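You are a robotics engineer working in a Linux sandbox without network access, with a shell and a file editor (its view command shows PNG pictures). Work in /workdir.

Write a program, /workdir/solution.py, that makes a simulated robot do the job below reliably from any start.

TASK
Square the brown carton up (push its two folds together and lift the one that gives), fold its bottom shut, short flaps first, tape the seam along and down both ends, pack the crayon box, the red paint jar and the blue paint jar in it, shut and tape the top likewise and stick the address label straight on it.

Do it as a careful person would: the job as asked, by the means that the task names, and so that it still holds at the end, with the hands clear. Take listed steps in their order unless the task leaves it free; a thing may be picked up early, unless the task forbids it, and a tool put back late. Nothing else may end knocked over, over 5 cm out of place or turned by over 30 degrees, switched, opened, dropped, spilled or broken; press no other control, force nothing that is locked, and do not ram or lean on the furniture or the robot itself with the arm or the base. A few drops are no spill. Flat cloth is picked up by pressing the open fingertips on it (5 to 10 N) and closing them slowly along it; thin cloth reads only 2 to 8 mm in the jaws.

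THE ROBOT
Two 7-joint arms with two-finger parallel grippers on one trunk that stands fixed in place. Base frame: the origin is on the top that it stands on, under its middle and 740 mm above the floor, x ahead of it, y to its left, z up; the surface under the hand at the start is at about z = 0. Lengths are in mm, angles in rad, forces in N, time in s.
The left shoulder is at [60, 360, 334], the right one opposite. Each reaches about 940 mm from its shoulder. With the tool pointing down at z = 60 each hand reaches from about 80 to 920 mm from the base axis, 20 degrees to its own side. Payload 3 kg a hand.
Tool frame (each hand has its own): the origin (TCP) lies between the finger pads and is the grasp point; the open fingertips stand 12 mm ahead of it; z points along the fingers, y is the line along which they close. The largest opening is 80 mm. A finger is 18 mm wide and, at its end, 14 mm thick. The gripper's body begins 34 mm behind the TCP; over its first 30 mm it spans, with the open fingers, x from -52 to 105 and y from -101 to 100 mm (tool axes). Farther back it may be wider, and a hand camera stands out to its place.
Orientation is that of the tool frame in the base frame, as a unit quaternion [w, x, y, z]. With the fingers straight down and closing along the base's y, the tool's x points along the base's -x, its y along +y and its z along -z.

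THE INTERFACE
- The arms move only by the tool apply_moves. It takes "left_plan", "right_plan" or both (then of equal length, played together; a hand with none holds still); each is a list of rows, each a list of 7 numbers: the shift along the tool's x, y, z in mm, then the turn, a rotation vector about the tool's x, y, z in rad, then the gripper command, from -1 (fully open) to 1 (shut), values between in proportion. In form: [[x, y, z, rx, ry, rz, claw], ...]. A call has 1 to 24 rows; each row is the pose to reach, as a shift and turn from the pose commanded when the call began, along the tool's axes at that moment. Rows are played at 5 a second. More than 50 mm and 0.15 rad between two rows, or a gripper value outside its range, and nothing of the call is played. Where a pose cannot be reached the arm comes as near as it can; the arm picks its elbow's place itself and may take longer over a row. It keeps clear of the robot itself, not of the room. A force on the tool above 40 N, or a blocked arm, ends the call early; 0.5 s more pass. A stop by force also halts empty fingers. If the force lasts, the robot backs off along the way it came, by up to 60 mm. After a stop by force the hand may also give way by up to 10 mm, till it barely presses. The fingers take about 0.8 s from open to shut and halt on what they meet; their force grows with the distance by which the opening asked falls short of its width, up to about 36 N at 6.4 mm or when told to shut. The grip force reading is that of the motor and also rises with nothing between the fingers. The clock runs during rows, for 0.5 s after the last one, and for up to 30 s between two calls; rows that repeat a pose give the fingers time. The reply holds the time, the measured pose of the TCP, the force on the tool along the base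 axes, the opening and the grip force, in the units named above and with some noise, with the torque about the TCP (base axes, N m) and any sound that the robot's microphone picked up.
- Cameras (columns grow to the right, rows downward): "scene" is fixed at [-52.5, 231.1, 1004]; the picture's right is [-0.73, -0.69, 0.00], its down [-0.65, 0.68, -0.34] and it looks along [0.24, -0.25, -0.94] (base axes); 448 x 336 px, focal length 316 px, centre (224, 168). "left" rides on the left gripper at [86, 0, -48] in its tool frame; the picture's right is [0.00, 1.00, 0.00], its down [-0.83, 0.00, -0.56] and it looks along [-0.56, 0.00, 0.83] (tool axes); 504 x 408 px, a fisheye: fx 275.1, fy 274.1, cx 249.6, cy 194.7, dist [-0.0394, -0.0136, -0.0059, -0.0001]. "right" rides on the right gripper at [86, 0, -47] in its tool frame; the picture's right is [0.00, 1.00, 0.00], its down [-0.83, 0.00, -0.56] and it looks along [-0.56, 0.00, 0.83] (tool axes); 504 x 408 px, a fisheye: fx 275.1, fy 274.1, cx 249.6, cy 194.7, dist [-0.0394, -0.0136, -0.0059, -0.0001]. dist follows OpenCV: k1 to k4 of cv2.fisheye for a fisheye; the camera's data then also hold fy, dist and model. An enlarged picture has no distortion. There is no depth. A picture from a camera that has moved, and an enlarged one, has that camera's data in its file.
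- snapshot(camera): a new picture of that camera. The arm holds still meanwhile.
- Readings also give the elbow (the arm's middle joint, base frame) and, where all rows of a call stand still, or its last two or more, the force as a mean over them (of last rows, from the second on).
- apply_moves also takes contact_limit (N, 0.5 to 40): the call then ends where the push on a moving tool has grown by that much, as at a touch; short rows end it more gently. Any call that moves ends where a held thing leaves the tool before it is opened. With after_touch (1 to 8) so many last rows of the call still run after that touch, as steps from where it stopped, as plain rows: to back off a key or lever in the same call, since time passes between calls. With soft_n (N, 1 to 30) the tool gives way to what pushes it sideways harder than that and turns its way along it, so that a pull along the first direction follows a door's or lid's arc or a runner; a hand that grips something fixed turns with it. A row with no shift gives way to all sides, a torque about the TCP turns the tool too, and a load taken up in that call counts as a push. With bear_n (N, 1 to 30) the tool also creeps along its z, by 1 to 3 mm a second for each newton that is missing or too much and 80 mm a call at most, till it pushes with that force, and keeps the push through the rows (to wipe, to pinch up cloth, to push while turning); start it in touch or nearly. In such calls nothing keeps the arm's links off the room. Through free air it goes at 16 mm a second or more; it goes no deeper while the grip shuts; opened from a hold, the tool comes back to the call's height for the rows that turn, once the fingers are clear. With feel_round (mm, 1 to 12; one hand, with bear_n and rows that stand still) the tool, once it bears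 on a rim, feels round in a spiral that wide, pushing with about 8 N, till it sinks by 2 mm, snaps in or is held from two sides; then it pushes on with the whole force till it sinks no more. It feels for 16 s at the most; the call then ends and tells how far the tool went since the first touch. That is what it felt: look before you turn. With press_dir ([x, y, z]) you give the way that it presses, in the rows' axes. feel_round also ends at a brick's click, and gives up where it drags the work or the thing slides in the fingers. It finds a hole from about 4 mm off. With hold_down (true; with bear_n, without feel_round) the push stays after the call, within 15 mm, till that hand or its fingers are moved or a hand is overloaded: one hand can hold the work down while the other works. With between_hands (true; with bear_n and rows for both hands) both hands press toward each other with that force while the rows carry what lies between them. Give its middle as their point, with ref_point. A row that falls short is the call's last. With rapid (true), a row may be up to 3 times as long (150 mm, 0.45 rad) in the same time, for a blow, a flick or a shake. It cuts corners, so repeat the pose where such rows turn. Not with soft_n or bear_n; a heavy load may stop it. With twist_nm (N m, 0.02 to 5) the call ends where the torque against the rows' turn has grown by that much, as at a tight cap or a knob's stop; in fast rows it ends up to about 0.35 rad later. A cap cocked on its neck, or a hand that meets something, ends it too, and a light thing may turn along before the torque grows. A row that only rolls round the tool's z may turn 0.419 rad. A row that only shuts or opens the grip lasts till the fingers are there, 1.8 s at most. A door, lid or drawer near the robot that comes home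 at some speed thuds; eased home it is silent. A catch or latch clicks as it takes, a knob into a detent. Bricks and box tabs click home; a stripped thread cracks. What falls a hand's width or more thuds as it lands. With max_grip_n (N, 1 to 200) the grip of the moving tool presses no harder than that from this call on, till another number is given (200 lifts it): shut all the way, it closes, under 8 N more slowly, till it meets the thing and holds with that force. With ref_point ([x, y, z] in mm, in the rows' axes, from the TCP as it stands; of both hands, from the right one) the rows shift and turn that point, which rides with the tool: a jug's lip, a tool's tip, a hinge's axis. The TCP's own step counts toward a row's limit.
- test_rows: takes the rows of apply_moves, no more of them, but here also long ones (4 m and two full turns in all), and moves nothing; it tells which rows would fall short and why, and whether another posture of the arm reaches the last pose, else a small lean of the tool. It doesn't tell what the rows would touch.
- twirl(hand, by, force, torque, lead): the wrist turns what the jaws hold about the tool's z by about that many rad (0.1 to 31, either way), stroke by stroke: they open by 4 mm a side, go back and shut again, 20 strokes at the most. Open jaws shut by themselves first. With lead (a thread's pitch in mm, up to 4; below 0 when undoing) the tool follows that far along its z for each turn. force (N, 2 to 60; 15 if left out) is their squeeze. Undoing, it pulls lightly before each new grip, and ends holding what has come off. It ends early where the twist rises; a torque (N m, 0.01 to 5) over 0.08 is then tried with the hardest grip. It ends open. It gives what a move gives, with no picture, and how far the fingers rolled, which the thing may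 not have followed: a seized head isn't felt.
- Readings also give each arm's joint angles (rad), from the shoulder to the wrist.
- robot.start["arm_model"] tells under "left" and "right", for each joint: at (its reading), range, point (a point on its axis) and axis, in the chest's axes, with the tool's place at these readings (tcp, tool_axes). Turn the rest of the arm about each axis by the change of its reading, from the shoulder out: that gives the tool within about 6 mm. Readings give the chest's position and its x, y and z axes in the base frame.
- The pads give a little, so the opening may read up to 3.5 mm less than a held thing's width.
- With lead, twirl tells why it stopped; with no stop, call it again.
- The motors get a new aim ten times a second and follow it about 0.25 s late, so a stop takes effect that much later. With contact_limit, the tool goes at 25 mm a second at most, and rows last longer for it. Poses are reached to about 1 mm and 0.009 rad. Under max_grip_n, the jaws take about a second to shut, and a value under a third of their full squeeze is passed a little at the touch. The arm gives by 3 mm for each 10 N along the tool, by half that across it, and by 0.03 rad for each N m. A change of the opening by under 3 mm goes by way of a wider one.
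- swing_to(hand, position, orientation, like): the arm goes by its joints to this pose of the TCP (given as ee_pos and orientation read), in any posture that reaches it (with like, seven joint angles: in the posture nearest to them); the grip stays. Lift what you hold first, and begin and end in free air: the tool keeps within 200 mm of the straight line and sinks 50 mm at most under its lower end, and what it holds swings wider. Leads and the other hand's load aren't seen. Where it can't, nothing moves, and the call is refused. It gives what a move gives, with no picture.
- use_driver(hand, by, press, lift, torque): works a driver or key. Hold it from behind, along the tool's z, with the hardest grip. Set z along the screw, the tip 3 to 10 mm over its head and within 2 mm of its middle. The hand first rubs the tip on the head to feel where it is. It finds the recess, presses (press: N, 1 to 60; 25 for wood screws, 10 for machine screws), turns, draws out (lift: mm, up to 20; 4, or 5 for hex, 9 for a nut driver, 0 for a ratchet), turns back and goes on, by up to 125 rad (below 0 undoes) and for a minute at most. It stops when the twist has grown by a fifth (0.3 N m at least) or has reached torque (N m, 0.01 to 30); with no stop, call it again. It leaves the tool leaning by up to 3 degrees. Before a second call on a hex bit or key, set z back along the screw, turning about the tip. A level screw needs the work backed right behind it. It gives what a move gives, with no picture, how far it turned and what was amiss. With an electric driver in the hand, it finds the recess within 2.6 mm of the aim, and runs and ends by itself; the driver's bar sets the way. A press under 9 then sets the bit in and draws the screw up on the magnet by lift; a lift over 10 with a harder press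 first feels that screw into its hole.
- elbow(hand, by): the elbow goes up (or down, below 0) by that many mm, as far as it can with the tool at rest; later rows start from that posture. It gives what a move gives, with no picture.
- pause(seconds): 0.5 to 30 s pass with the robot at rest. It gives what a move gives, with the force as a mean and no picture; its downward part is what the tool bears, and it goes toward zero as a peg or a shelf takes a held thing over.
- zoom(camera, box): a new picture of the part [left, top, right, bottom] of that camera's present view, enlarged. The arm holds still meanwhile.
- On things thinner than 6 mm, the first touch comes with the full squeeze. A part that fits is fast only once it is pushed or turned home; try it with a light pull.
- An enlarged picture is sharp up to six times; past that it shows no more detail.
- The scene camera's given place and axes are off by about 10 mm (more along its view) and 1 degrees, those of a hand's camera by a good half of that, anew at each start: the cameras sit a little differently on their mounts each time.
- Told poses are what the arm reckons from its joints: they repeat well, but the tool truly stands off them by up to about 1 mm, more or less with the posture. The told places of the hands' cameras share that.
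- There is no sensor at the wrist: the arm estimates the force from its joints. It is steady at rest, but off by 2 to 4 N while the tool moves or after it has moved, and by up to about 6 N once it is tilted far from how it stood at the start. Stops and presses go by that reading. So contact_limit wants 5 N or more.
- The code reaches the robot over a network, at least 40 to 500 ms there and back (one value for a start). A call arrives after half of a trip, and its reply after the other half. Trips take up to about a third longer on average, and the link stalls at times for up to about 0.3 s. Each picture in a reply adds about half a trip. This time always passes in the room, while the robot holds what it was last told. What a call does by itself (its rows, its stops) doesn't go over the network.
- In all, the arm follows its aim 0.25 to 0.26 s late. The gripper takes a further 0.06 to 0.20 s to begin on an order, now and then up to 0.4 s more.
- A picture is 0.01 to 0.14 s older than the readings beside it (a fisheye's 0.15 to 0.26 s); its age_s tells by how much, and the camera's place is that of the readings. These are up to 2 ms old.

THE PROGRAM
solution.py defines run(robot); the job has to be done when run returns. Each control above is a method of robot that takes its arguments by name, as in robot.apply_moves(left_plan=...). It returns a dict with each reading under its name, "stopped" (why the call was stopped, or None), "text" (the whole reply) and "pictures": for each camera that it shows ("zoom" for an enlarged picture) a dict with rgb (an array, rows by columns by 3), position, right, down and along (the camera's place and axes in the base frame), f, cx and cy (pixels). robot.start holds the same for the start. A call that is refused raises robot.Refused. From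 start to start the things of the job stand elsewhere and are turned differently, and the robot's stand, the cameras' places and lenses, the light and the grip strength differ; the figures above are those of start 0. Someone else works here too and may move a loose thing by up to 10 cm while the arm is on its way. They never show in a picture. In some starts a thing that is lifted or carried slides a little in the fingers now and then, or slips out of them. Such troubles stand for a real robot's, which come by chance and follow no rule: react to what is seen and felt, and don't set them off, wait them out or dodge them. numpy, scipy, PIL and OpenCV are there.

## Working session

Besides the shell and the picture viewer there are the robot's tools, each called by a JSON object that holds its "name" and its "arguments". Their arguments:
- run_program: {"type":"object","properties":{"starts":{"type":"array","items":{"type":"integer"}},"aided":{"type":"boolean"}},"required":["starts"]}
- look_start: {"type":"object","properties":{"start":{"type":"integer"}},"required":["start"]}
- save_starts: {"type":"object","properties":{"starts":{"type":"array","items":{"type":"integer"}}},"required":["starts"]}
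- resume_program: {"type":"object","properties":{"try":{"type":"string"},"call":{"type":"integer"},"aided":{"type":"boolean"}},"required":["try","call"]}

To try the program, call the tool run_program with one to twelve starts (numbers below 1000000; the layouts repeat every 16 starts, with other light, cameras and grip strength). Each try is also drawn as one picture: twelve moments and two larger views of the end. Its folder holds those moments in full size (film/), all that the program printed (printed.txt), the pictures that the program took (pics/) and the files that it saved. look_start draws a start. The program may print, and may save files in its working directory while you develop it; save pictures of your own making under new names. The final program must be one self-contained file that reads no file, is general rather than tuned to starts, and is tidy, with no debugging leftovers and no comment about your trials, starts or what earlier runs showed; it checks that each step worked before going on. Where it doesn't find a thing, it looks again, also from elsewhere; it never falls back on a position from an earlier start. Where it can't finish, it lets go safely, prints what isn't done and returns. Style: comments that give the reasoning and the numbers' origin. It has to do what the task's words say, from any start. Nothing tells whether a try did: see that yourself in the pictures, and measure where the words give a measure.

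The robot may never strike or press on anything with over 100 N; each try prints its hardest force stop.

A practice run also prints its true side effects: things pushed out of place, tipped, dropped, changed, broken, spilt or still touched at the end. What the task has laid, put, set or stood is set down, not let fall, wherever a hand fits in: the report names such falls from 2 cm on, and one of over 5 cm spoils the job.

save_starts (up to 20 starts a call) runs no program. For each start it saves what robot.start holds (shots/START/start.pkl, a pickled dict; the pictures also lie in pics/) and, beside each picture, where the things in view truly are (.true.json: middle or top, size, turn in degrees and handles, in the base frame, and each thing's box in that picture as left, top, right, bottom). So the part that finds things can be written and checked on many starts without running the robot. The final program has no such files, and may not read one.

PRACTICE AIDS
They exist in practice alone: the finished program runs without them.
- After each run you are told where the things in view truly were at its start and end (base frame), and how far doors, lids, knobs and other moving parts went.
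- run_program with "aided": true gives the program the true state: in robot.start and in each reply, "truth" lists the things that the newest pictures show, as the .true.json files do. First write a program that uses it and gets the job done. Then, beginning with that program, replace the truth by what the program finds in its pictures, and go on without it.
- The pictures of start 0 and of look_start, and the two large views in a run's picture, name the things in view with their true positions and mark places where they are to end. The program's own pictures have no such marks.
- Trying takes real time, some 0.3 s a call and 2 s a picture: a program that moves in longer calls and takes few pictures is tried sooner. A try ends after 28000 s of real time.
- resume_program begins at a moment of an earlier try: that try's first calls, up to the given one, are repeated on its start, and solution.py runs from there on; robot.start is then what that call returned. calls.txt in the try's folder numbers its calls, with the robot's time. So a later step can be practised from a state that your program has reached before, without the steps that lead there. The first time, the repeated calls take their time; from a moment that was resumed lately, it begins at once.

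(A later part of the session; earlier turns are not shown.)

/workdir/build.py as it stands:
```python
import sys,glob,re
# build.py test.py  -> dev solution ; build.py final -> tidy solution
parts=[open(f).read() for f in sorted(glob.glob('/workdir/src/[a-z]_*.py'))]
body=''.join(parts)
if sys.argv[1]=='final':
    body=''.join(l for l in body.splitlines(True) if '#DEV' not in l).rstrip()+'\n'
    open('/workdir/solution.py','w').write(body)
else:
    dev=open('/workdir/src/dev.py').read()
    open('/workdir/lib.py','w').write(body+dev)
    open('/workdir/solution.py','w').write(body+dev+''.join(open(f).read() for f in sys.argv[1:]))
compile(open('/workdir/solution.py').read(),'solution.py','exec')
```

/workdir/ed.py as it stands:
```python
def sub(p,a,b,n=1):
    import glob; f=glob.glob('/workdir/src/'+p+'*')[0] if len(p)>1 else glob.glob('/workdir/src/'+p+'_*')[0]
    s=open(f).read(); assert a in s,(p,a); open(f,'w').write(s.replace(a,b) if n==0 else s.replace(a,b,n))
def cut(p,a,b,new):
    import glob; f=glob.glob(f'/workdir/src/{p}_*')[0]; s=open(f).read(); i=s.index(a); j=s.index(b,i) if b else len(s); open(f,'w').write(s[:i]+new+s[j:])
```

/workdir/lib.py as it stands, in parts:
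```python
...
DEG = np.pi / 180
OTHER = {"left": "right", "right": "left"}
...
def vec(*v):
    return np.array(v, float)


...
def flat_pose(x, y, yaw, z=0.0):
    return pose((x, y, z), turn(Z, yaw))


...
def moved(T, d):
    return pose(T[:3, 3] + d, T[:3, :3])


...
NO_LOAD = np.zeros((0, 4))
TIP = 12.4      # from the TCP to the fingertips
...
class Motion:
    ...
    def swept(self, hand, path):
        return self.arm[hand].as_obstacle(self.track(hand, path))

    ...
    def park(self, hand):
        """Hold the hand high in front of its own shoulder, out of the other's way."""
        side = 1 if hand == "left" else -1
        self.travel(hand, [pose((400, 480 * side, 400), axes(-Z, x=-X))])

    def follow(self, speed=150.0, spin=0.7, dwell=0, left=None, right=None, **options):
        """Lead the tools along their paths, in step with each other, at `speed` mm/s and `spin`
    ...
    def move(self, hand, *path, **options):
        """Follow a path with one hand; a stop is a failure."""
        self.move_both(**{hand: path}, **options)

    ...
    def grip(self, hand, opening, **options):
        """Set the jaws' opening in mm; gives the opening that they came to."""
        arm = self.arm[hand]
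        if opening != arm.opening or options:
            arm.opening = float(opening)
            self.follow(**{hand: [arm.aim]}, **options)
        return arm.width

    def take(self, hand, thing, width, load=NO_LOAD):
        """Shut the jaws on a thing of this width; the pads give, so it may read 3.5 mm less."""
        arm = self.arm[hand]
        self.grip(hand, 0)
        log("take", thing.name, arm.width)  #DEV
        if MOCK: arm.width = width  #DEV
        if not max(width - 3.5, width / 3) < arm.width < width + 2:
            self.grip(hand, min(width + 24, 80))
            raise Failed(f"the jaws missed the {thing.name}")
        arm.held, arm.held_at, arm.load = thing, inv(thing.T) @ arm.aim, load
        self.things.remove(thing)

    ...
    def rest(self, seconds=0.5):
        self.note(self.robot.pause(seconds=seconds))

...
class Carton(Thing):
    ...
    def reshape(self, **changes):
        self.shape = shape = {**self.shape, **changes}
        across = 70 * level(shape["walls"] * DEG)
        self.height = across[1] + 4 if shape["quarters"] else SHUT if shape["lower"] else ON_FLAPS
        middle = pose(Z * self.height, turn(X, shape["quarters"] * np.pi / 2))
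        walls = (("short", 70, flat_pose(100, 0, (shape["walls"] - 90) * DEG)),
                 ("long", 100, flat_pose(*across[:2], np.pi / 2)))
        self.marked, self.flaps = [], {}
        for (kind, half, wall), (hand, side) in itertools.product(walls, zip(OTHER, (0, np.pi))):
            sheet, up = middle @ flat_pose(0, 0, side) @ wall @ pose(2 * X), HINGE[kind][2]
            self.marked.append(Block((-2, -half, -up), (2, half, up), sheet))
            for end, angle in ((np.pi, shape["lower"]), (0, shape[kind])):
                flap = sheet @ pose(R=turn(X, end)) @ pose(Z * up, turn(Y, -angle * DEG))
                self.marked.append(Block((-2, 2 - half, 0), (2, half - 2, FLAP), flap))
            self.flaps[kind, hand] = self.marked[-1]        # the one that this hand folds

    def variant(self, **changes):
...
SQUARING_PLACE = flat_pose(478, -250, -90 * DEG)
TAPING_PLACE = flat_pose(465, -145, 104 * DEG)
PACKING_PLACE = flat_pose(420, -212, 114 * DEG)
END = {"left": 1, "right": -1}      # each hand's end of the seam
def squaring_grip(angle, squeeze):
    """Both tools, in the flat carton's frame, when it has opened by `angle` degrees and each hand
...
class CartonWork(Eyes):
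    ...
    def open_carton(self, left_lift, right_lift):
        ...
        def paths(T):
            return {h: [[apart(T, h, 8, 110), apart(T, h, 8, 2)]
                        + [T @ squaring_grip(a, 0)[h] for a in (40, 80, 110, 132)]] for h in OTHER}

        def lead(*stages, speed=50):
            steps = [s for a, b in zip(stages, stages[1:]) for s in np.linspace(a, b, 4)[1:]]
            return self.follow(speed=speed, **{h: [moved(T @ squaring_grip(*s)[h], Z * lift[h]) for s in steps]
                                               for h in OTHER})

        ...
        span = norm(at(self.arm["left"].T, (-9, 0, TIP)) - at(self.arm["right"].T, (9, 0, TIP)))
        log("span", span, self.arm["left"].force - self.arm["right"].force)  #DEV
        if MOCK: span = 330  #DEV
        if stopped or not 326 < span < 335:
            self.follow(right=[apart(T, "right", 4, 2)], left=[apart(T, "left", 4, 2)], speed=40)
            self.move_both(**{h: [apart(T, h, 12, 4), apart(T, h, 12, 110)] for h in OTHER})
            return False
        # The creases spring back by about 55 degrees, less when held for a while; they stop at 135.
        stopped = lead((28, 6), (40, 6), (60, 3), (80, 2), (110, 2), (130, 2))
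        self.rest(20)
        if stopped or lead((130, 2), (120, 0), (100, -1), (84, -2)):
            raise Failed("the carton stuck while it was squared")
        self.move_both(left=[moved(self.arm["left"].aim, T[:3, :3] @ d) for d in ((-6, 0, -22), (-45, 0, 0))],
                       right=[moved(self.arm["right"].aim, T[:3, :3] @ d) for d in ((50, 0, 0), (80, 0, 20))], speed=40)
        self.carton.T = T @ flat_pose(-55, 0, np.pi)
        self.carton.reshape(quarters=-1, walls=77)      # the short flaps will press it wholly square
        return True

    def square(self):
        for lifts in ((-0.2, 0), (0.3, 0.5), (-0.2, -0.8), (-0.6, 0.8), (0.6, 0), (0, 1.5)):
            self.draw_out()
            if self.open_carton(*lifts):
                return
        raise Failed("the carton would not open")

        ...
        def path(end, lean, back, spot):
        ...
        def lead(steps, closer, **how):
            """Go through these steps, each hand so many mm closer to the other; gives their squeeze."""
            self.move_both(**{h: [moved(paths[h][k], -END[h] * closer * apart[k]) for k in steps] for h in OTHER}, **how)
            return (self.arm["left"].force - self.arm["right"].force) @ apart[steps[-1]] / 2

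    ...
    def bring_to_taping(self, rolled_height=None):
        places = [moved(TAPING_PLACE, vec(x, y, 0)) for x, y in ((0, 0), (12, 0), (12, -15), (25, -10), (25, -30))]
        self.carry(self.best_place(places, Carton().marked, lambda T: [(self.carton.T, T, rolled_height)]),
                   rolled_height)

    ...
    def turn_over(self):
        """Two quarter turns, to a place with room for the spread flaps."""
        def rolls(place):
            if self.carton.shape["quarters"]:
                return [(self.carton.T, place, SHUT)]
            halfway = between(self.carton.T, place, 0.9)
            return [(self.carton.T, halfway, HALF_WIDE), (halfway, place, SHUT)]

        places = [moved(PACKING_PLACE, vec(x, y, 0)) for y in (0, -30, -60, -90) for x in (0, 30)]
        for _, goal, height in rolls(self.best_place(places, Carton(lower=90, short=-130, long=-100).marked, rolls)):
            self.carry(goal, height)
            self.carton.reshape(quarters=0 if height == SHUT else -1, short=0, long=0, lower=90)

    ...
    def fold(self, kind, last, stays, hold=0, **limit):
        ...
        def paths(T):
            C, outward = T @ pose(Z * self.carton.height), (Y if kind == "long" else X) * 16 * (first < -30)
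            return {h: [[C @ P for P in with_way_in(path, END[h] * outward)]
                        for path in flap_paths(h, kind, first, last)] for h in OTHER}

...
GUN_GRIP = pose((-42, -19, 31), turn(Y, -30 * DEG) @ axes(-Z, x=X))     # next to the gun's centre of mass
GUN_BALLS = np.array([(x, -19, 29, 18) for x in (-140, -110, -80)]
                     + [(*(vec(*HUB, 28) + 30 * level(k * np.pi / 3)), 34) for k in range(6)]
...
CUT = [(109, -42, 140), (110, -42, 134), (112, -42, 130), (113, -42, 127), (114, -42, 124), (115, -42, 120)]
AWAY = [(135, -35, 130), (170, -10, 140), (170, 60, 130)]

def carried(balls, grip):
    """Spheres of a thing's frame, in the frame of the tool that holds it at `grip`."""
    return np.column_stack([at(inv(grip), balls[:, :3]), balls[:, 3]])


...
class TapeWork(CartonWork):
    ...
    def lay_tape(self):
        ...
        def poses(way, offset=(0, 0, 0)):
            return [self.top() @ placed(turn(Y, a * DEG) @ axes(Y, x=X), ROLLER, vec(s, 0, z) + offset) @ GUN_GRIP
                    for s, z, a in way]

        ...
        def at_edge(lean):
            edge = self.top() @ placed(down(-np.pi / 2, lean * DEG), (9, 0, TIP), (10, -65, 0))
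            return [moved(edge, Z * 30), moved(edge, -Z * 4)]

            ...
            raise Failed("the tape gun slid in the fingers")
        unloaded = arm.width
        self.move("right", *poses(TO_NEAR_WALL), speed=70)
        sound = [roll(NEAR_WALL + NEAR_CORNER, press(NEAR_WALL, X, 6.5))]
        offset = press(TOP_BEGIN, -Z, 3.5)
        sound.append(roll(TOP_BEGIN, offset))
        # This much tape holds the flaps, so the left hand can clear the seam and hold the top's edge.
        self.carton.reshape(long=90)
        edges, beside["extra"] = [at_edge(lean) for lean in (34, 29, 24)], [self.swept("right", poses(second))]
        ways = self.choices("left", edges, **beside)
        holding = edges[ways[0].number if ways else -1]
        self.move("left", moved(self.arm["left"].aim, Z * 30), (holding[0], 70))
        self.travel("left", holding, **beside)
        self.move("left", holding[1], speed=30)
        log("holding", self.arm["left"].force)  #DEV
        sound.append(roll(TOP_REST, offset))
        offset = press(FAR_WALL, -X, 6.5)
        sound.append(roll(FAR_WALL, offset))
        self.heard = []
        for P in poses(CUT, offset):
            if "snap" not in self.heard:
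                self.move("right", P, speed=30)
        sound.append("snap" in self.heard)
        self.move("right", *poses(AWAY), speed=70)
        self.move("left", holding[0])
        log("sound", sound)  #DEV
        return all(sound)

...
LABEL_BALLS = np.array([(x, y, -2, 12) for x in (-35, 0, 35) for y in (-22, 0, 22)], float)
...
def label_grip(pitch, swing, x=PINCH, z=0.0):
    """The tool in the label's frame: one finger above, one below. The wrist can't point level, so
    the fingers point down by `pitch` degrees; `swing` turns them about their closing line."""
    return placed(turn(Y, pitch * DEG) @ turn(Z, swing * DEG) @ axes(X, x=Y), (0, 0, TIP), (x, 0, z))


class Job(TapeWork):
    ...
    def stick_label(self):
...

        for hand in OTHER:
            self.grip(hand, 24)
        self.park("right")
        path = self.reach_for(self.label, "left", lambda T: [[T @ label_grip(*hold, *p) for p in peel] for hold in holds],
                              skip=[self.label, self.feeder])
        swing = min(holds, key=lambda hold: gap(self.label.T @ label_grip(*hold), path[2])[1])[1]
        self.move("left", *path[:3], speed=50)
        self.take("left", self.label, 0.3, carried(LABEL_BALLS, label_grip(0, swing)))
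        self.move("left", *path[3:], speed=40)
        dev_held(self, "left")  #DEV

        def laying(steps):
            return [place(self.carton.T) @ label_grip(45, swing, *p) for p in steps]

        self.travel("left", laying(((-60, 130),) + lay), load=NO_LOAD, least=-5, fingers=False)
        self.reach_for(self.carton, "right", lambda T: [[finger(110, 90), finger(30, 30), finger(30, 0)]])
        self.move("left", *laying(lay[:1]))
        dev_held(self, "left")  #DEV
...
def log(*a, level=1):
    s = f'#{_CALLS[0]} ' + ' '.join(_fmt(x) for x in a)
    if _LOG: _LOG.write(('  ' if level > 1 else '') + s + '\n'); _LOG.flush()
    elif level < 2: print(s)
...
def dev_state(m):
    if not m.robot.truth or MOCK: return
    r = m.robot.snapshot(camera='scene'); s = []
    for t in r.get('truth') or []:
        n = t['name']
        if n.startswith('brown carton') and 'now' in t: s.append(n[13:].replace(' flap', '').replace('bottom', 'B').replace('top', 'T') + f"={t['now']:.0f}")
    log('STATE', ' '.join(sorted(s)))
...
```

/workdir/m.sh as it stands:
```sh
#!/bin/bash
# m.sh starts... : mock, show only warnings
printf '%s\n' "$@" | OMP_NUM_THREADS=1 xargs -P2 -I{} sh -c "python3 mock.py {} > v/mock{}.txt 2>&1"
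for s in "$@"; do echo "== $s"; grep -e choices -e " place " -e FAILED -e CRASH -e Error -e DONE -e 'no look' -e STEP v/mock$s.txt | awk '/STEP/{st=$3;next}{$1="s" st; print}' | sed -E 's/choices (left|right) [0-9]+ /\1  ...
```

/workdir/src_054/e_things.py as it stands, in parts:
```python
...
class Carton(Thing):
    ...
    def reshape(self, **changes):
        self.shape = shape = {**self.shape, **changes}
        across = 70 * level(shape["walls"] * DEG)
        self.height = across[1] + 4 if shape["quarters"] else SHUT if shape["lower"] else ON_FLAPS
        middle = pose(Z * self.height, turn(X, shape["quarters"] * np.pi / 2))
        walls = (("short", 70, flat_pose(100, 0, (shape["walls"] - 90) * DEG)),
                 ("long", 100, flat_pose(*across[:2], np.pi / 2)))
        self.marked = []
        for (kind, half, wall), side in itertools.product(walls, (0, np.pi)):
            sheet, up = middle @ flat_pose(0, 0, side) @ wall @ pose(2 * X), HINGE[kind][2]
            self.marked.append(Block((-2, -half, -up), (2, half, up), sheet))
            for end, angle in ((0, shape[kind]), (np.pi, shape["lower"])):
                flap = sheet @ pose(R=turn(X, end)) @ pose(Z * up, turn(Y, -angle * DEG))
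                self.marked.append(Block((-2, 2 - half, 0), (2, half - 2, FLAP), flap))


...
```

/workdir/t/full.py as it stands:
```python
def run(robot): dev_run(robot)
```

```bash
cd /workdir && python3 - <<'E'
from ed import *
sub('g','PACKING_PLACE = flat_pose(420, -212, 114 * DEG)','PACKING_PLACE = flat_pose(443, -226, 108 * DEG)')
sub('g','''for y in (0, -30, -60, -90) for x in (0, 30)]''','''for x, y in ((0, 0), (10, -15), (10, -45), (10, -80), (-18, 10))]''')
sub('g','''        stopped = lead((28, 6), (40, 6), (60, 3), (80, 2), (110, 2), (130, 2))
        self.rest(20)
        if stopped or lead((130, 2), (120, 0), (100, -1), (84, -2)):''','''        stopped = lead((28, 6), (40, 6), (60, 3), (80, 2), (110, 2), (128, 2))
        if not stopped:
            lead((128, 2), (136, 2), speed=10, contact_limit=8)
            log("overfold", self.arm["left"].force, self.arm["right"].force); dev_state(self)  #DEV
            for _ in range(2):
                self.rest(30)
        if stopped or lead((130, 2), (120, 0), (100, -1), (88, -2)):''')
sub('g','''        def lead(*stages, speed=50):
            steps = [s for a, b in zip(stages, stages[1:]) for s in np.linspace(a, b, 4)[1:]]
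            return self.follow(speed=speed, **{h: [moved(T @ squaring_grip(*s)[h], Z * lift[h]) for s in steps]
                                               for h in OTHER})''','''        def lead(*stages, speed=50, **limit):
            """Take both hands through stages, each an angle and a squeeze."""
            steps = [s for a, b in zip(stages, stages[1:]) for s in np.linspace(a, b, 4)[1:]]
            grips = {h: [moved(T @ squaring_grip(*s)[h], Z * lift[h]) for s in steps] for h in OTHER}
            return self.follow(speed=speed, **grips, **limit)''')
sub('g','for a in (40, 80, 110, 132)]]','for a in (40, 80, 110, 136)]]')
sub('g','self.carton.reshape(quarters=-1, walls=77) ','self.carton.reshape(quarters=-1, walls=80) ')
sub('g','''        places = [moved(TAPING_PLACE, vec(x, y, 0)) for x, y in ((0, 0), (12, 0), (12, -15), (25, -10), (25, -30))]
''','''        """Walls that are askew will turn back by half of that when the short flaps press them square."""
        place = TAPING_PLACE @ flat_pose(0, 0, min(90 - self.carton.shape["walls"], 12) / 2 * DEG)
        places = [moved(place, vec(x, y, 0)) for x, y in ((0, 0), (12, 0), (12, -15), (25, -10), (25, -30))]
''')
sub('g','''(Y if kind == "long" else X) * 16 * (first < -30)''','''(8 * Y if kind == "long" else 16 * X) * (first < -30)''')
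sub('g','TAPING_PLACE = flat_pose(465, -145, 104 * DEG)','TAPING_PLACE = flat_pose(460, -145, 104 * DEG)')
sub('e','''self.marked, self.flaps = [], {}
        for (kind, half, wall), (hand, side) in itertools.product(walls, zip(OTHER, (0, np.pi))):''','''self.marked = []
        for (kind, half, wall), side in itertools.product(walls, (0, np.pi)):''')
sub('e','''            self.flaps[kind, hand] = self.marked[-1]        # the one that this hand folds
''','')
sub('h','''GUN_BALLS = np.array([(x, -19, 29, 18) for x in (-140, -110, -80)]''','''GUN_BALLS = np.array([(x, -19, 29, r) for x, r in ((-142, 29), (-110, 20), (-80, 18))]''')
sub('h','''AWAY = [(135, -35, 130), (170, -10, 140), (170, 60, 130)]''','''AWAY = [(135, -38, 130), (150, -35, 134)]''')
sub('h','(9, 0, TIP), (10, -65, 0))','(9, 0, TIP), (55, -65, 0))')
sub('h','''        edges, beside["extra"] = [at_edge(lean) for lean in (34, 29, 24)], [self.swept("right", poses(second))]
''','''        edges = [at_edge(lean) for lean in (40, 37, 33)]
        beside.update(extra=[self.swept("right", poses(second))], least=-40)    # a begun strip must be ended
''')
sub('h','''        self.move("left", holding[0])
        log("sound", sound)  #DEV''','''        self.move("left", holding[0])
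        self.park("left")
        log("sound", sound)  #DEV''')
sub('c','''    def take(self, hand, thing, width, load=NO_LOAD):
        """Shut the jaws on a thing of this width; the pads give, so it may read 3.5 mm less."""
        arm = self.arm[hand]
        self.grip(hand, 0)''','''    def take(self, hand, thing, width, load=NO_LOAD):
        """Shut the jaws on a thing of this width; the pads give, so it may read up to 3.5 mm less."""
        arm = self.arm[hand]
        self.grip(hand, 0)''')
sub('i','''        self.take("left", self.label, 0.3, carried(LABEL_BALLS, label_grip(0, swing)))
        self.move("left", *path[3:], speed=40)
''','''        self.move("left", (moved(path[2], Z * 4), 0), speed=3, dwell=2)     # the label's end bends up in the jaws
        self.move("left", *path[3:], speed=40)
        self.take("left", self.label, 0.3, carried(LABEL_BALLS, label_grip(0, swing)))
''')
E
python3 build.py t/full.py; ./m.sh 10 12
```

```text
== 10
s3 place [460.0 -145.0] 109.0 3.01;s3 place [472.0 -145.0] 109.0 -8.99;s3 place [472.0 -160.0] 109.0 -8.99;s3 place [485.0 -155.0] 109.0 -22.0;s3 place [485.0 -175.0] 109.0 -22.0;s3 right (3 room0@(23, 16)/24);s6 place [443.0 -226.0] 108.0 6;s12 place [460.0 -145.0] 104.0 6;s14 right (3 other0@(5, 41)/6);s15 place [300.0 -190.0] 100.0 6;s16 DONE 790.9 real 92 cpu 91;
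== 12
s3 place [460.0 -145.0] 109.0 -3.86;s3 place [472.0 -145.0] 109.0 -9.05;s3 place [472.0 -160.0] 109.0 -9.05;s3 place [485.0 -155.0] 109.0 -22.0;s3 place [485.0 -175.0] 109.0 -22.0;s3 right (3 room0@(23, 16)/24);s6 place [443.0 -226.0] 108.0 3.17;s6 place [453.0 -241.0] 108.0 6;s12 place [460.0 -145.0] 104.0 -6.62;s12 place [472.0 -145.0] 104.0 -5.45;s12 place [472.0 -160.0] 104.0 6;s14 right (3 other0@(5, 41)/6);s15 right ();s15 place [230.0 -130.0] 100.0 -99;s15 place [230.0 -130.0] 115.0 -13.9;s15 right ();s15 place [230.0 -100.0] 100.0 -99;s15 place [230.0 -100.0] 115.0 -11.7;s15 place [300.0 -190.0] 100.0 6;s16 DONE 776.7 real 98 cpu 97;
```

```bash
cd /workdir && python3 - <<'E'
from ed import *
sub('g','((0, 0), (12, 0), (12, -15), (25, -10), (25, -30))','((0, 0), (-8, 0), (-5, -18), (12, -15), (22, -25))')
E
python3 build.py t/full.py; cat t/full.py
```

```text
def run(robot): dev_run(robot)
```

{"name": "run_program", "arguments": {"starts": [3,12,17,22,26,31], "aided": true}}

```text
start 3: the program ran to its end; ended at 1128 s after 525 calls; force stops 0; side effects: parcel label on the floor; picture: runs/056_start3/film.png
truly, at the start (base frame, mm): crayon box middle [386.0, 235.0, 17.0], turned 171.0 degrees; brown carton inside top [111.0, -147.0, 74.0], turned -61.0 degrees; paint jar middle [412.0, 141.0, 26.0], turned 168.0 degrees; paint jar middle [324.0, 160.0, 26.0], turned 168.0 degrees; address label middle [8.0, 129.0, 75.0], turned -68.0 degrees; carton leaflet middle [497.0, -146.0, 133.0], turned -82.0 degrees; goods board middle [377.0, 194.0, 3.0], turned 168.0 degrees; purple painting shirt middle [370.0, 541.0, 6.0], its own corners (two of the hem, then the upper outer ends) [[203.0, 310.0, 8.0], [536.0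, 310.0, 3.0], [622.0, 655.0, 3.0], [118.0, 655.0, 8.0]], the middle of its top edge [370.0, 744.0, 6.0], 100% lying open; orange painting shirt middle [330.0, 541.0, 2.0], its own corners (two of the hem, then the upper outer ends) [[163.0, 310.0, 2.0], [497.0, 310.0, 2.0], [582.0, 656.0, 2.0], [78.0, 656.0, 3.0]], the middle of its top edge [330.0, 744.0, 2.0], 100% lying open; brown carton right top flap middle [300.0, -238.0, 4.0], turned to -0.0 degrees (shut 90.0, open 0.0); brown carton back top flap middle [289.0, -209.0, 11.0], turned to 0.0 degrees (shut 90.0, open 0.0)
truly, at the end (base frame, mm): address label middle [-191.0, 77.0, -740.0], turned -64.0 degrees; label feeder middle [43.0, 143.0, 38.0], turned -68.0 degrees; goods board middle [377.0, 194.0, 3.0], turned 168.0 degrees; brown carton left wall middle [436.0, -47.0, 50.0], turned to 90.2 degrees (shut 90.0, open 0.0); brown carton left top flap middle [445.0, -81.0, 91.0], turned to 94.7 degrees (shut 90.0, open 0.0); brown carton back top flap middle [427.0, -154.0, 98.0], turned to 90.5 degrees (shut 90.0, open 0.0); brown carton back wall middle [393.0, -163.0, 50.0], turned to 89.8 degrees (shut 90.0, open 0.0); brown carton front top flap middle [497.0, -136.0, 98.0], turned to 90.6 degrees (shut 90.0, open 0.0); brown carton right top flap middle [479.0, -209.0, 91.0], turned to 94.5 degrees (shut 90.0, open 0.0); brown carton right wall middle [488.0, -244.0, 50.0], turned to 90.2 degrees (shut 90.0, open 0.0); red tape gun middle [139.0, -553.0, 29.0], turned 16.0 degrees
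truly, parts that move: brown carton right top flap turns from 90 (shut) to 0 (open) degrees: -0 at the start, -145.4 to 155 on the way, 94.5 at the end; brown carton back top flap turns from 90 (shut) to 0 (open) degrees: 0 at the start, -101 to 90.7 on the way, 90.5 at the end; brown carton back wall turns from 90 (shut) to 0 (open) degrees: 178 at the start, 45 to 178 on the way, 89.8 at the end; brown carton front top flap turns from 90 (shut) to 0 (open) degrees: 0 at the start, -100.6 to 90.6 on the way, 90.6 at the end; brown carton left top flap turns from 90 (shut) to 0 (open) degrees: 0 at the start, -146.5 to 156.1 on the way, 94.7 at the end; brown carton back bottom flap turns from 90 (shut) to 0 (open) degrees: 0 at the start, 0 to 90.4 on the way, 90 at the end; brown carton left wall turns from 90 (shut) to 0 (open) degrees: 2 at the start, 2 to 135 on the way, 90.2 at the end; brown carton front bottom flap turns from 90 (shut) to 0 (open) degrees: 0 at the start, 0 to 90.4 on the way, 90 at the end
Trying again, as a move was stopped (stopped in row 3 (left hand): the held thing left the tool; the commanded pose is now the measured one).
Trying again, as the label was not found.
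Trying again, as the label was not found.

start 12: the program ran to its end; ended at 1097 s after 501 calls; force stops 0; side effects: none; picture: runs/056_start12/film.png
truly, at the start (base frame, mm): crayon box middle [311.0, -17.0, 17.0], turned 4.0 degrees; brown carton inside top [68.0, -165.0, 74.0], turned -90.0 degrees; paint jar middle [264.0, 69.0, 26.0], turned 1.0 degrees; paint jar middle [354.0, 71.0, 26.0], turned 1.0 degrees; address label middle [22.0, 165.0, 75.0], turned -90.0 degrees; carton leaflet middle [510.0, -165.0, 133.0], turned -90.0 degrees; red tape gun middle [170.0, -515.0, 29.0], turned 10.0 degrees; brown carton back top flap middle [194.0, -305.0, 11.0], turned to 0.0 degrees (shut 90.0, open 0.0); brown carton right top flap middle [191.0, -335.0, 4.0], turned to -0.0 degrees (shut 90.0, open 0.0); goods board middle [310.0, 25.0, 3.0], turned 1.0 degrees
truly, at the end (base frame, mm): brown carton middle [370.0, -177.0, 50.0], turned -80.0 degrees; brown carton inside top [299.0, -189.0, 8.0], turned -80.0 degrees; address label middle [262.0, -195.0, 100.0], turned -170.0 degrees; brown carton right top flap middle [311.0, -255.0, 92.0], turned to 93.8 degrees (shut 90.0, open 0.0); purple painting shirt middle [370.0, 541.0, 6.0], its own corners (two of the hem, then the upper outer ends) [[203.0, 310.0, 8.0], [536.0, 310.0, 3.0], [621.0, 655.0, 3.0], [118.0, 655.0, 8.0]], the middle of its top edge [370.0, 744.0, 6.0], 100% lying open; brown carton right wall middle [317.0, -290.0, 50.0], turned to 89.6 degrees (shut 90.0, open 0.0); orange painting shirt middle [330.0, 541.0, 2.0], its own corners (two of the hem, then the upper outer ends) [[163.0, 310.0, 2.0], [497.0, 310.0, 2.0], [582.0, 656.0, 2.0],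 [77.0, 656.0, 3.0]], the middle of its top edge [330.0, 744.0, 2.0], 100% lying open; red tape gun middle [176.0, -538.0, 29.0], turned 10.0 degrees; brown carton front top flap middle [335.0, -183.0, 98.0], turned to 90.6 degrees (shut 90.0, open 0.0); brown carton back top flap middle [264.0, -197.0, 98.0], turned to 90.4 degrees (shut 90.0, open 0.0)
truly, parts that move: brown carton back top flap turns from 90 (shut) to 0 (open) degrees: 0 at the start, -99.5 to 90.6 on the way, 90.4 at the end; brown carton right top flap turns from 90 (shut) to 0 (open) degrees: -0 at the start, -144.1 to 154.6 on the way, 93.8 at the end; brown carton front top flap turns from 90 (shut) to 0 (open) degrees: 0 at the start, -100.3 to 90.7 on the way, 90.6 at the end; brown carton left top flap turns from 90 (shut) to 0 (open) degrees: 0 at the start, -147.2 to 155.5 on the way, 94.4 at the end; brown carton back wall turns from 90 (shut) to 0 (open) degrees: 178 at the start, 45 to 178 on the way, 90.4 at the end; brown carton left wall turns from 90 (shut) to 0 (open) degrees: 2 at the start, 2 to 135 on the way, 89.6 at the end; brown carton back bottom flap turns from 90 (shut) to 0 (open) degrees: 0 at the start, -1.5 to 90.3 on the way, 90 at the end; brown carton front bottom flap turns from 90 (shut) to 0 (open) degrees: 0 at the start, -1.5 to 90.4 on the way, 90 at the end

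start 17: the program ran to its end; ended at 1166 s after 544 calls; force stops 0; side effects: none; picture: runs/056_start17/film.png
truly, at the start (base frame, mm): crayon box middle [285.0, 76.0, 17.0], turned 109.0 degrees; brown carton inside top [39.0, -184.0, 74.0], turned -73.0 degrees; paint jar middle [214.0, 9.0, 26.0], turned 106.0 degrees; paint jar middle [189.0, 96.0, 26.0], turned 106.0 degrees; address label middle [8.0, 148.0, 75.0], turned -77.0 degrees; carton leaflet middle [526.0, -138.0, 133.0], turned -97.0 degrees; red tape gun middle [165.0, -541.0, 29.0], turned 13.0 degrees; brown carton right top flap middle [205.0, -312.0, 4.0], turned to -0.0 degrees (shut 90.0, open 0.0); brown carton back top flap middle [200.0, -282.0, 11.0], turned to 0.0 degrees (shut 90.0, open 0.0)
truly, at the end (base frame, mm): brown carton middle [381.0, -148.0, 50.0], turned -80.0 degrees; brown carton inside top [310.0, -160.0, 8.0], turned -80.0 degrees; address label middle [272.0, -166.0, 100.0], turned -169.0 degrees; purple painting shirt middle [370.0, 541.0, 6.0], its own corners (two of the hem, then the upper outer ends) [[203.0, 310.0, 8.0], [536.0, 310.0, 3.0], [621.0, 655.0, 3.0], [118.0, 655.0, 8.0]], the middle of its top edge [370.0, 744.0, 6.0], 100% lying open; orange painting shirt middle [330.0, 541.0, 2.0], its own corners (two of the hem, then the upper outer ends) [[163.0, 310.0, 2.0], [497.0, 310.0, 2.0], [582.0, 656.0, 2.0], [77.0, 656.0, 3.0]], the middle of its top edge [330.0, 744.0, 2.0], 100% lying open; brown carton right top flap middle [322.0, -226.0, 92.0], turned to 94.2 degrees (shut 90.0, open 0.0); brown carton right wall middle [328.0, -261.0, 50.0], turned to 89.9 degrees (shut 90.0, open 0.0); red tape gun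 middle [164.0, -545.0, 29.0], turned 13.0 degrees; brown carton front top flap middle [345.0, -154.0, 98.0], turned to 90.6 degrees (shut 90.0, open 0.0)
truly, parts that move: brown carton right top flap turns from 90 (shut) to 0 (open) degrees: -0 at the start, -144.6 to 155 on the way, 94.2 at the end; brown carton back top flap turns from 90 (shut) to 0 (open) degrees: 0 at the start, -102.7 to 90.7 on the way, 90.5 at the end; brown carton front top flap turns from 90 (shut) to 0 (open) degrees: 0 at the start, -100 to 90.7 on the way, 90.6 at the end; brown carton back wall turns from 90 (shut) to 0 (open) degrees: 178 at the start, 45 to 178 on the way, 90.1 at the end; brown carton right wall turns from 90 (shut) to 0 (open) degrees: 2 at the start, 2 to 135 on the way, 89.9 at the end; brown carton left top flap turns from 90 (shut) to 0 (open) degrees: 0 at the start, -146.5 to 157.2 on the way, 95.3 at the end; brown carton left wall turns from 90 (shut) to 0 (open) degrees: 2 at the start, 2 to 135 on the way, 89.9 at the end; brown carton back bottom flap turns from 90 (shut) to 0 (open) degrees: 0 at the start, 0 to 90.4 on the way, 89.9 at the end
Trying again, as the tape gun slid in the fingers.

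start 22: the program ran to its end; ended at 1070 s after 489 calls; force stops 0; side effects: none; picture: runs/056_start22/film.png
truly, at the start (base frame, mm): crayon box middle [321.0, 199.0, 17.0], turned 103.0 degrees; brown carton inside top [68.0, -165.0, 74.0], turned -90.0 degrees; paint jar middle [243.0, 140.0, 26.0], turned 100.0 degrees; address label middle [22.0, 165.0, 75.0], turned -90.0 degrees; carton leaflet middle [510.0, -165.0, 133.0], turned -90.0 degrees
truly, at the end (base frame, mm): brown carton middle [370.0, -118.0, 50.0], turned -80.0 degrees; brown carton inside top [300.0, -131.0, 8.0], turned -80.0 degrees; address label middle [260.0, -137.0, 100.0], turned -171.0 degrees; purple painting shirt middle [370.0, 541.0, 6.0], its own corners (two of the hem, then the upper outer ends) [[203.0, 310.0, 8.0], [536.0, 310.0, 3.0], [622.0, 655.0, 3.0], [118.0, 655.0, 8.0]], the middle of its top edge [370.0, 744.0, 6.0], 100% lying open; orange painting shirt middle [330.0, 541.0, 2.0], its own corners (two of the hem, then the upper outer ends) [[163.0, 310.0, 2.0], [497.0, 310.0, 2.0], [582.0, 656.0, 2.0], [78.0, 656.0, 3.0]], the middle of its top edge [330.0, 744.0, 2.0], 100% lying open; red tape gun middle [173.0, -535.0, 29.0], turned 10.0 degrees; brown carton right top flap middle [312.0, -196.0, 92.0], turned to 93.9 degrees (shut 90.0, open 0.0); brown carton right wall middle [318.0, -231.0, 50.0], turned to 90.0 degrees (shut 90.0, open 0.0)
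truly, parts that move: brown carton front top flap turns from 90 (shut) to 0 (open) degrees: 0 at the start, -99.8 to 90.7 on the way, 90.6 at the end; brown carton back top flap turns from 90 (shut) to 0 (open) degrees: 0 at the start, -100.7 to 90.7 on the way, 90.5 at the end; brown carton left top flap turns from 90 (shut) to 0 (open) degrees: 0 at the start, -146.3 to 157.1 on the way, 95.3 at the end; brown carton back wall turns from 90 (shut) to 0 (open) degrees: 178 at the start, 45 to 178 on the way, 90 at the end; brown carton left wall turns from 90 (shut) to 0 (open) degrees: 2 at the start, 2 to 135 on the way, 90 at the end; brown carton back bottom flap turns from 90 (shut) to 0 (open) degrees: 0 at the start, 0 to 90.4 on the way, 89.9 at the end; brown carton left bottom flap turns from 90 (shut) to 0 (open) degrees: 0 at the start, 0 to 151.8 on the way, 89.7 at the end; brown carton front bottom flap turns from 90 (shut) to 0 (open) degrees: 0 at the start, 0 to 90.4 on the way, 90 at the end

start 26: the program ran to its end; ended at 1035 s after 485 calls; force stops 0; side effects: none; picture: runs/056_start26/film.png
truly, at the start (base frame, mm): crayon box middle [214.0, 38.0, 17.0], turned -86.0 degrees; brown carton inside top [50.0, -184.0, 74.0], turned -86.0 degrees; paint jar middle [300.0, 84.0, 26.0], turned -89.0 degrees; paint jar middle [301.0, -6.0, 26.0], turned -89.0 degrees; address label middle [7.0, 149.0, 75.0], turned -105.0 degrees; carton leaflet middle [514.0, -176.0, 133.0], turned -97.0 degrees; red tape gun middle [172.0, -545.0, 29.0], turned 16.0 degrees
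truly, at the end (base frame, mm): brown carton middle [371.0, -178.0, 50.0], turned -80.0 degrees; brown carton inside top [300.0, -191.0, 8.0], turned -80.0 degrees; address label middle [265.0, -196.0, 100.0], turned -169.0 degrees; brown carton right top flap middle [312.0, -255.0, 91.0], turned to 94.9 degrees (shut 90.0, open 0.0); purple painting shirt middle [370.0, 541.0, 6.0], its own corners (two of the hem, then the upper outer ends) [[203.0, 310.0, 8.0], [536.0, 310.0, 3.0], [621.0, 655.0, 3.0], [118.0, 655.0, 8.0]], the middle of its top edge [370.0, 744.0, 6.0], 100% lying open; brown carton right wall middle [318.0, -290.0, 50.0], turned to 90.3 degrees (shut 90.0, open 0.0); orange painting shirt middle [330.0, 541.0, 2.0], its own corners (two of the hem, then the upper outer ends) [[163.0, 310.0, 2.0], [497.0, 310.0, 2.0], [582.0, 656.0, 2.0], [77.0, 656.0, 3.0]], the middle of its top edge [330.0, 744.0, 2.0], 100% lying open; brown carton front top flap middle [335.0, -184.0, 98.0], turned to 90.6 degrees (shut 90.0, open 0.0); red tape gun middle [172.0, -547.0, 29.0], turned 15.0 degrees; brown carton back top flap middle [264.0, -196.0, 98.0], turned to 90.4 degrees (shut 90.0, open 0.0)
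truly, parts that move: brown carton back top flap turns from 90 (shut) to 0 (open) degrees: 0 at the start, -100.8 to 90.6 on the way, 90.4 at the end; brown carton right top flap turns from 90 (shut) to 0 (open) degrees: -0 at the start, -145.1 to 156.3 on the way, 94.9 at the end; brown carton front top flap turns from 90 (shut) to 0 (open) degrees: 0 at the start, -98.8 to 90.7 on the way, 90.6 at the end; brown carton left top flap turns from 90 (shut) to 0 (open) degrees: 0 at the start, -147.4 to 155.3 on the way, 94.2 at the end; brown carton back wall turns from 90 (shut) to 0 (open) degrees: 178 at the start, 45 to 178 on the way, 89.7 at the end; brown carton left wall turns from 90 (shut) to 0 (open) degrees: 2 at the start, 2 to 135 on the way, 90.3 at the end; brown carton back bottom flap turns from 90 (shut) to 0 (open) degrees: 0 at the start, 0 to 90.3 on the way, 89.9 at the end; brown carton left bottom flap turns from 90 (shut) to 0 (open) degrees: 0 at the start, 0 to 150.7 on the way, 89.7 at the end

start 31: the program ran to its end; ended at 1019 s after 487 calls; force stops 0; side effects: none; picture: runs/056_start31/film.png
truly, at the start (base frame, mm): crayon box middle [265.0, 70.0, 17.0], turned 95.0 degrees; brown carton inside top [68.0, -165.0, 74.0], turned -90.0 degrees; paint jar middle [180.0, 21.0, 26.0], turned 92.0 degrees; paint jar middle [176.0, 111.0, 26.0], turned 92.0 degrees; address label middle [22.0, 165.0, 75.0], turned -90.0 degrees; carton leaflet middle [510.0, -165.0, 133.0], turned -90.0 degrees; red tape gun middle [170.0, -515.0, 29.0], turned 10.0 degrees
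truly, at the end (base frame, mm): brown carton middle [371.0, -148.0, 50.0], turned -79.0 degrees; brown carton inside top [301.0, -161.0, 8.0], turned -79.0 degrees; address label middle [262.0, -167.0, 100.0], turned -169.0 degrees; purple painting shirt middle [370.0, 541.0, 6.0], its own corners (two of the hem, then the upper outer ends) [[203.0, 310.0, 8.0], [536.0, 310.0, 3.0], [621.0, 655.0, 3.0], [118.0, 655.0, 8.0]], the middle of its top edge [370.0, 744.0, 6.0], 100% lying open; orange painting shirt middle [330.0, 541.0, 2.0], its own corners (two of the hem, then the upper outer ends) [[163.0, 310.0, 2.0], [497.0, 310.0, 2.0], [582.0, 656.0, 2.0], [77.0, 656.0, 3.0]], the middle of its top edge [330.0, 744.0, 2.0], 100% lying open; brown carton right top flap middle [313.0, -225.0, 91.0], turned to 94.9 degrees (shut 90.0, open 0.0); brown carton right wall middle [319.0, -260.0, 50.0], turned to 90.7 degrees (shut 90.0, open 0.0); red tape gun middle [176.0, -537.0, 29.0], turned 9.0 degrees; brown carton front top flap middle [336.0, -154.0, 98.0], turned to 90.6 degrees (shut 90.0, open 0.0)
truly, parts that move: brown carton back top flap turns from 90 (shut) to 0 (open) degrees: 0 at the start, -100.8 to 90.6 on the way, 90.4 at the end; brown carton right top flap turns from 90 (shut) to 0 (open) degrees: -0 at the start, -144.5 to 156.4 on the way, 94.9 at the end; brown carton front top flap turns from 90 (shut) to 0 (open) degrees: 0 at the start, -99.7 to 90.7 on the way, 90.6 at the end; brown carton back wall turns from 90 (shut) to 0 (open) degrees: 178 at the start, 45 to 178 on the way, 89.3 at the end; brown carton left top flap turns from 90 (shut) to 0 (open) degrees: 0 at the start, -147.2 to 155.9 on the way, 94.5 at the end; brown carton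 left wall turns from 90 (shut) to 0 (open) degrees: 2 at the start, 2 to 135 on the way, 90.7 at the end; brown carton back bottom flap turns from 90 (shut) to 0 (open) degrees: 0 at the start, 0 to 90.4 on the way, 89.9 at the end; brown carton front bottom flap turns from 90 (shut) to 0 (open) degrees: 0 at the start, 0 to 90.4 on the way, 90 at the end
```

View /workdir/runs/056_start12/film.png

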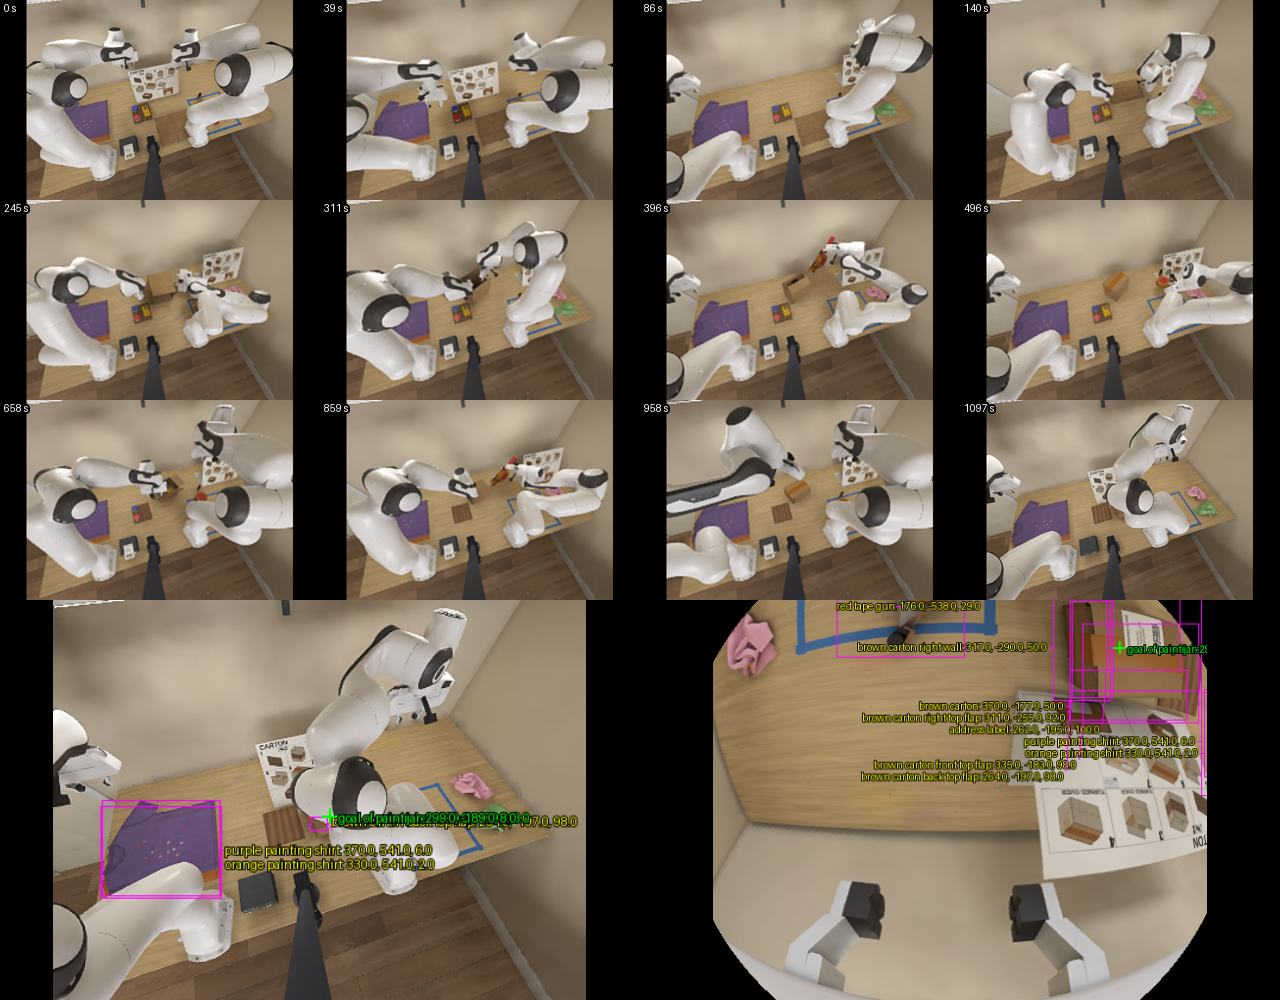

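```bash
cd /workdir; cp -r src src_056; python3 lg.py 056_start3 2 | awk '/STEP 14/{f=1} f' | head -32 | cut -c1-140
```

```text
429 s14 STEP 14 stick the label on clock 950.3 real 1014 cpu 129
430 s14 rows left t 952.1 [421.7 -5.70 251.6] err [-0.25 -0.28 -0.16] 0.00 F [1.70 -0.70 0.90] w 23.8 q [0.67 -0.02 0.08 2.33 0.27 0.78 -0.3
431 s14 rows right t 953.1 [510.4 -345.8 199.6] err [-0.76 -0.03 -0.04] 0.00 F [-0.60 0.40 -0.30] w 24.0 q [-0.32 0.41 0.00 2.06 0.80 1.71 0
431 s14 choices right 67 (36 room2@(0, 16)/1)
432 s14 swing right [459.4 -414.7 299.3] q [-0.30 -0.11 -0.03 2.28 0.40 1.49 -0.12] off 0.05 None
433 s14 swing right [399.6 -479.9 400.3] q [-0.38 -0.63 0.03 2.49 0.02 1.28 -0.36] off 0.01 None
433 s14 choices left 436 (15 frame2@(3, 39)/11)
434 s14 swing left [191.9 -3.00 432.7] q [1.06 -0.65 0.24 2.46 -0.17 1.18 0.18] off 0.03 None
435 s14 swing left [99.0 159.3 568.5] q [2.04 -1.12 0.17 2.52 -0.86 1.93 1.04] off 0.53 None
435 s14 choices left 440 (15 frame2@(3, 39)/11)
436 s14 swing left [-10.9 137.5 375.0] q [2.33 -0.73 0.10 2.69 -0.57 1.80 1.23] off 0.00 None
437 s14 swing left [-56.6 101.6 270.7] q [2.27 -0.32 0.12 2.64 -0.54 1.56 1.32] off 0.04 None
438 s14 swing left [-72.7 100.4 142.6] q [2.20 0.09 0.14 2.59 -0.52 1.32 1.44] off 0.08 None
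439 s14 spot label 16 sup 0.93 [7.58 129.4] 21.5 moved 1.03 ERR [0.25 -0.50] 0.51 z 75.0
440 s14 rows left t 972.5 [-32.6 115.7 81.9] err [0.27 -0.07 -0.62] 0.00 F [-3.70 -2.50 -1.00] w 23.8 q [2.15 0.20 0.11 2.69 -0.64 1.13 1.54
441 s14 rows left t 981.5 [-33.1 115.7 87.4] err [-0.23 -0.07 0.88] 0.00 F [-2.70 -2.10 3.50] w 4.80 q [2.15 0.18 0.12 2.69 -0.63 1.15 1.53]
442 s14 rows left t 982.6 [-31.2 116.8 94.6] err [-47.6 -18.4 -97.9] 0.01 F [-0.50 2.30 7.60] w 0.20 q [2.14 0.16 0.12 2.69 -0.62 1.16 1.52]
442 s14 FAILED a move was stopped (row 3 (left hand): the held thing left the tool stick_label > move > move_both
443 s14 rows left t 984.6 [-30.9 116.3 193.3] err [0.30 -0.50 -1.30] 0.01 F [-2.00 0.60 -0.10] w 0.20 q [2.13 -0.16 0.18 2.72 -0.51 1.39 1.3
444 s14 rows left t 985.6 [-30.8 116.3 193.1] err [0.40 -0.50 -1.50] 0.01 F [-2.90 0.50 -0.20] w 24.2 q [2.13 -0.16 0.18 2.72 -0.51 1.39 1.3
444 s14 choices right 67 (36 room2@(0, 16)/1)
445 s14 swing right [399.8 -480.0 400.0] q [-0.38 -0.63 0.03 2.49 0.02 1.28 -0.36] off 0.00 None
445 s14 choices left 439 (15 frame2@(3, 39)/11)
446 s14 swing left [-72.3 99.9 142.6] q [2.13 0.09 0.21 2.59 -0.53 1.32 1.44] off 0.17 None
447 s14 spot label 16 sup 0.04 [7.58 113.9] 18.2 moved 15.5 ERR [-200.2 26.8] 7.84 z -740.0
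447 s14 spot label 130 sup -0.00 [53.8 22.4] -2.20 moved 116.5 ERR [-246.7 45.2] 28.2 z -740.0
447 s14 choices left 473 (53 joint@(0, 3)/1)
448 s14 swing left [46.9 148.0 305.6] q [1.80 -0.62 0.47 2.82 -0.48 1.67 0.91] off 0.04 None
449 s14 swing left [126.7 112.4 426.7] q [1.98 -1.06 -0.17 2.68 -0.64 1.66 0.74] off 0.10 None
450 s14 swing left [164.2 155.3 356.8] q [1.49 -0.72 -0.17 2.62 -0.27 1.76 0.58] off 0.05 None
451 s14 swing left [184.4 177.5 306.6] q [0.88 -0.38 -0.05 2.56 0.13 1.84 0.36] off 0.03 None
452 s14 swing left [237.7 180.1 273.1] q [0.43 -0.04 -0.09 2.51 0.51 1.92 0.19] off 0.06 None
```

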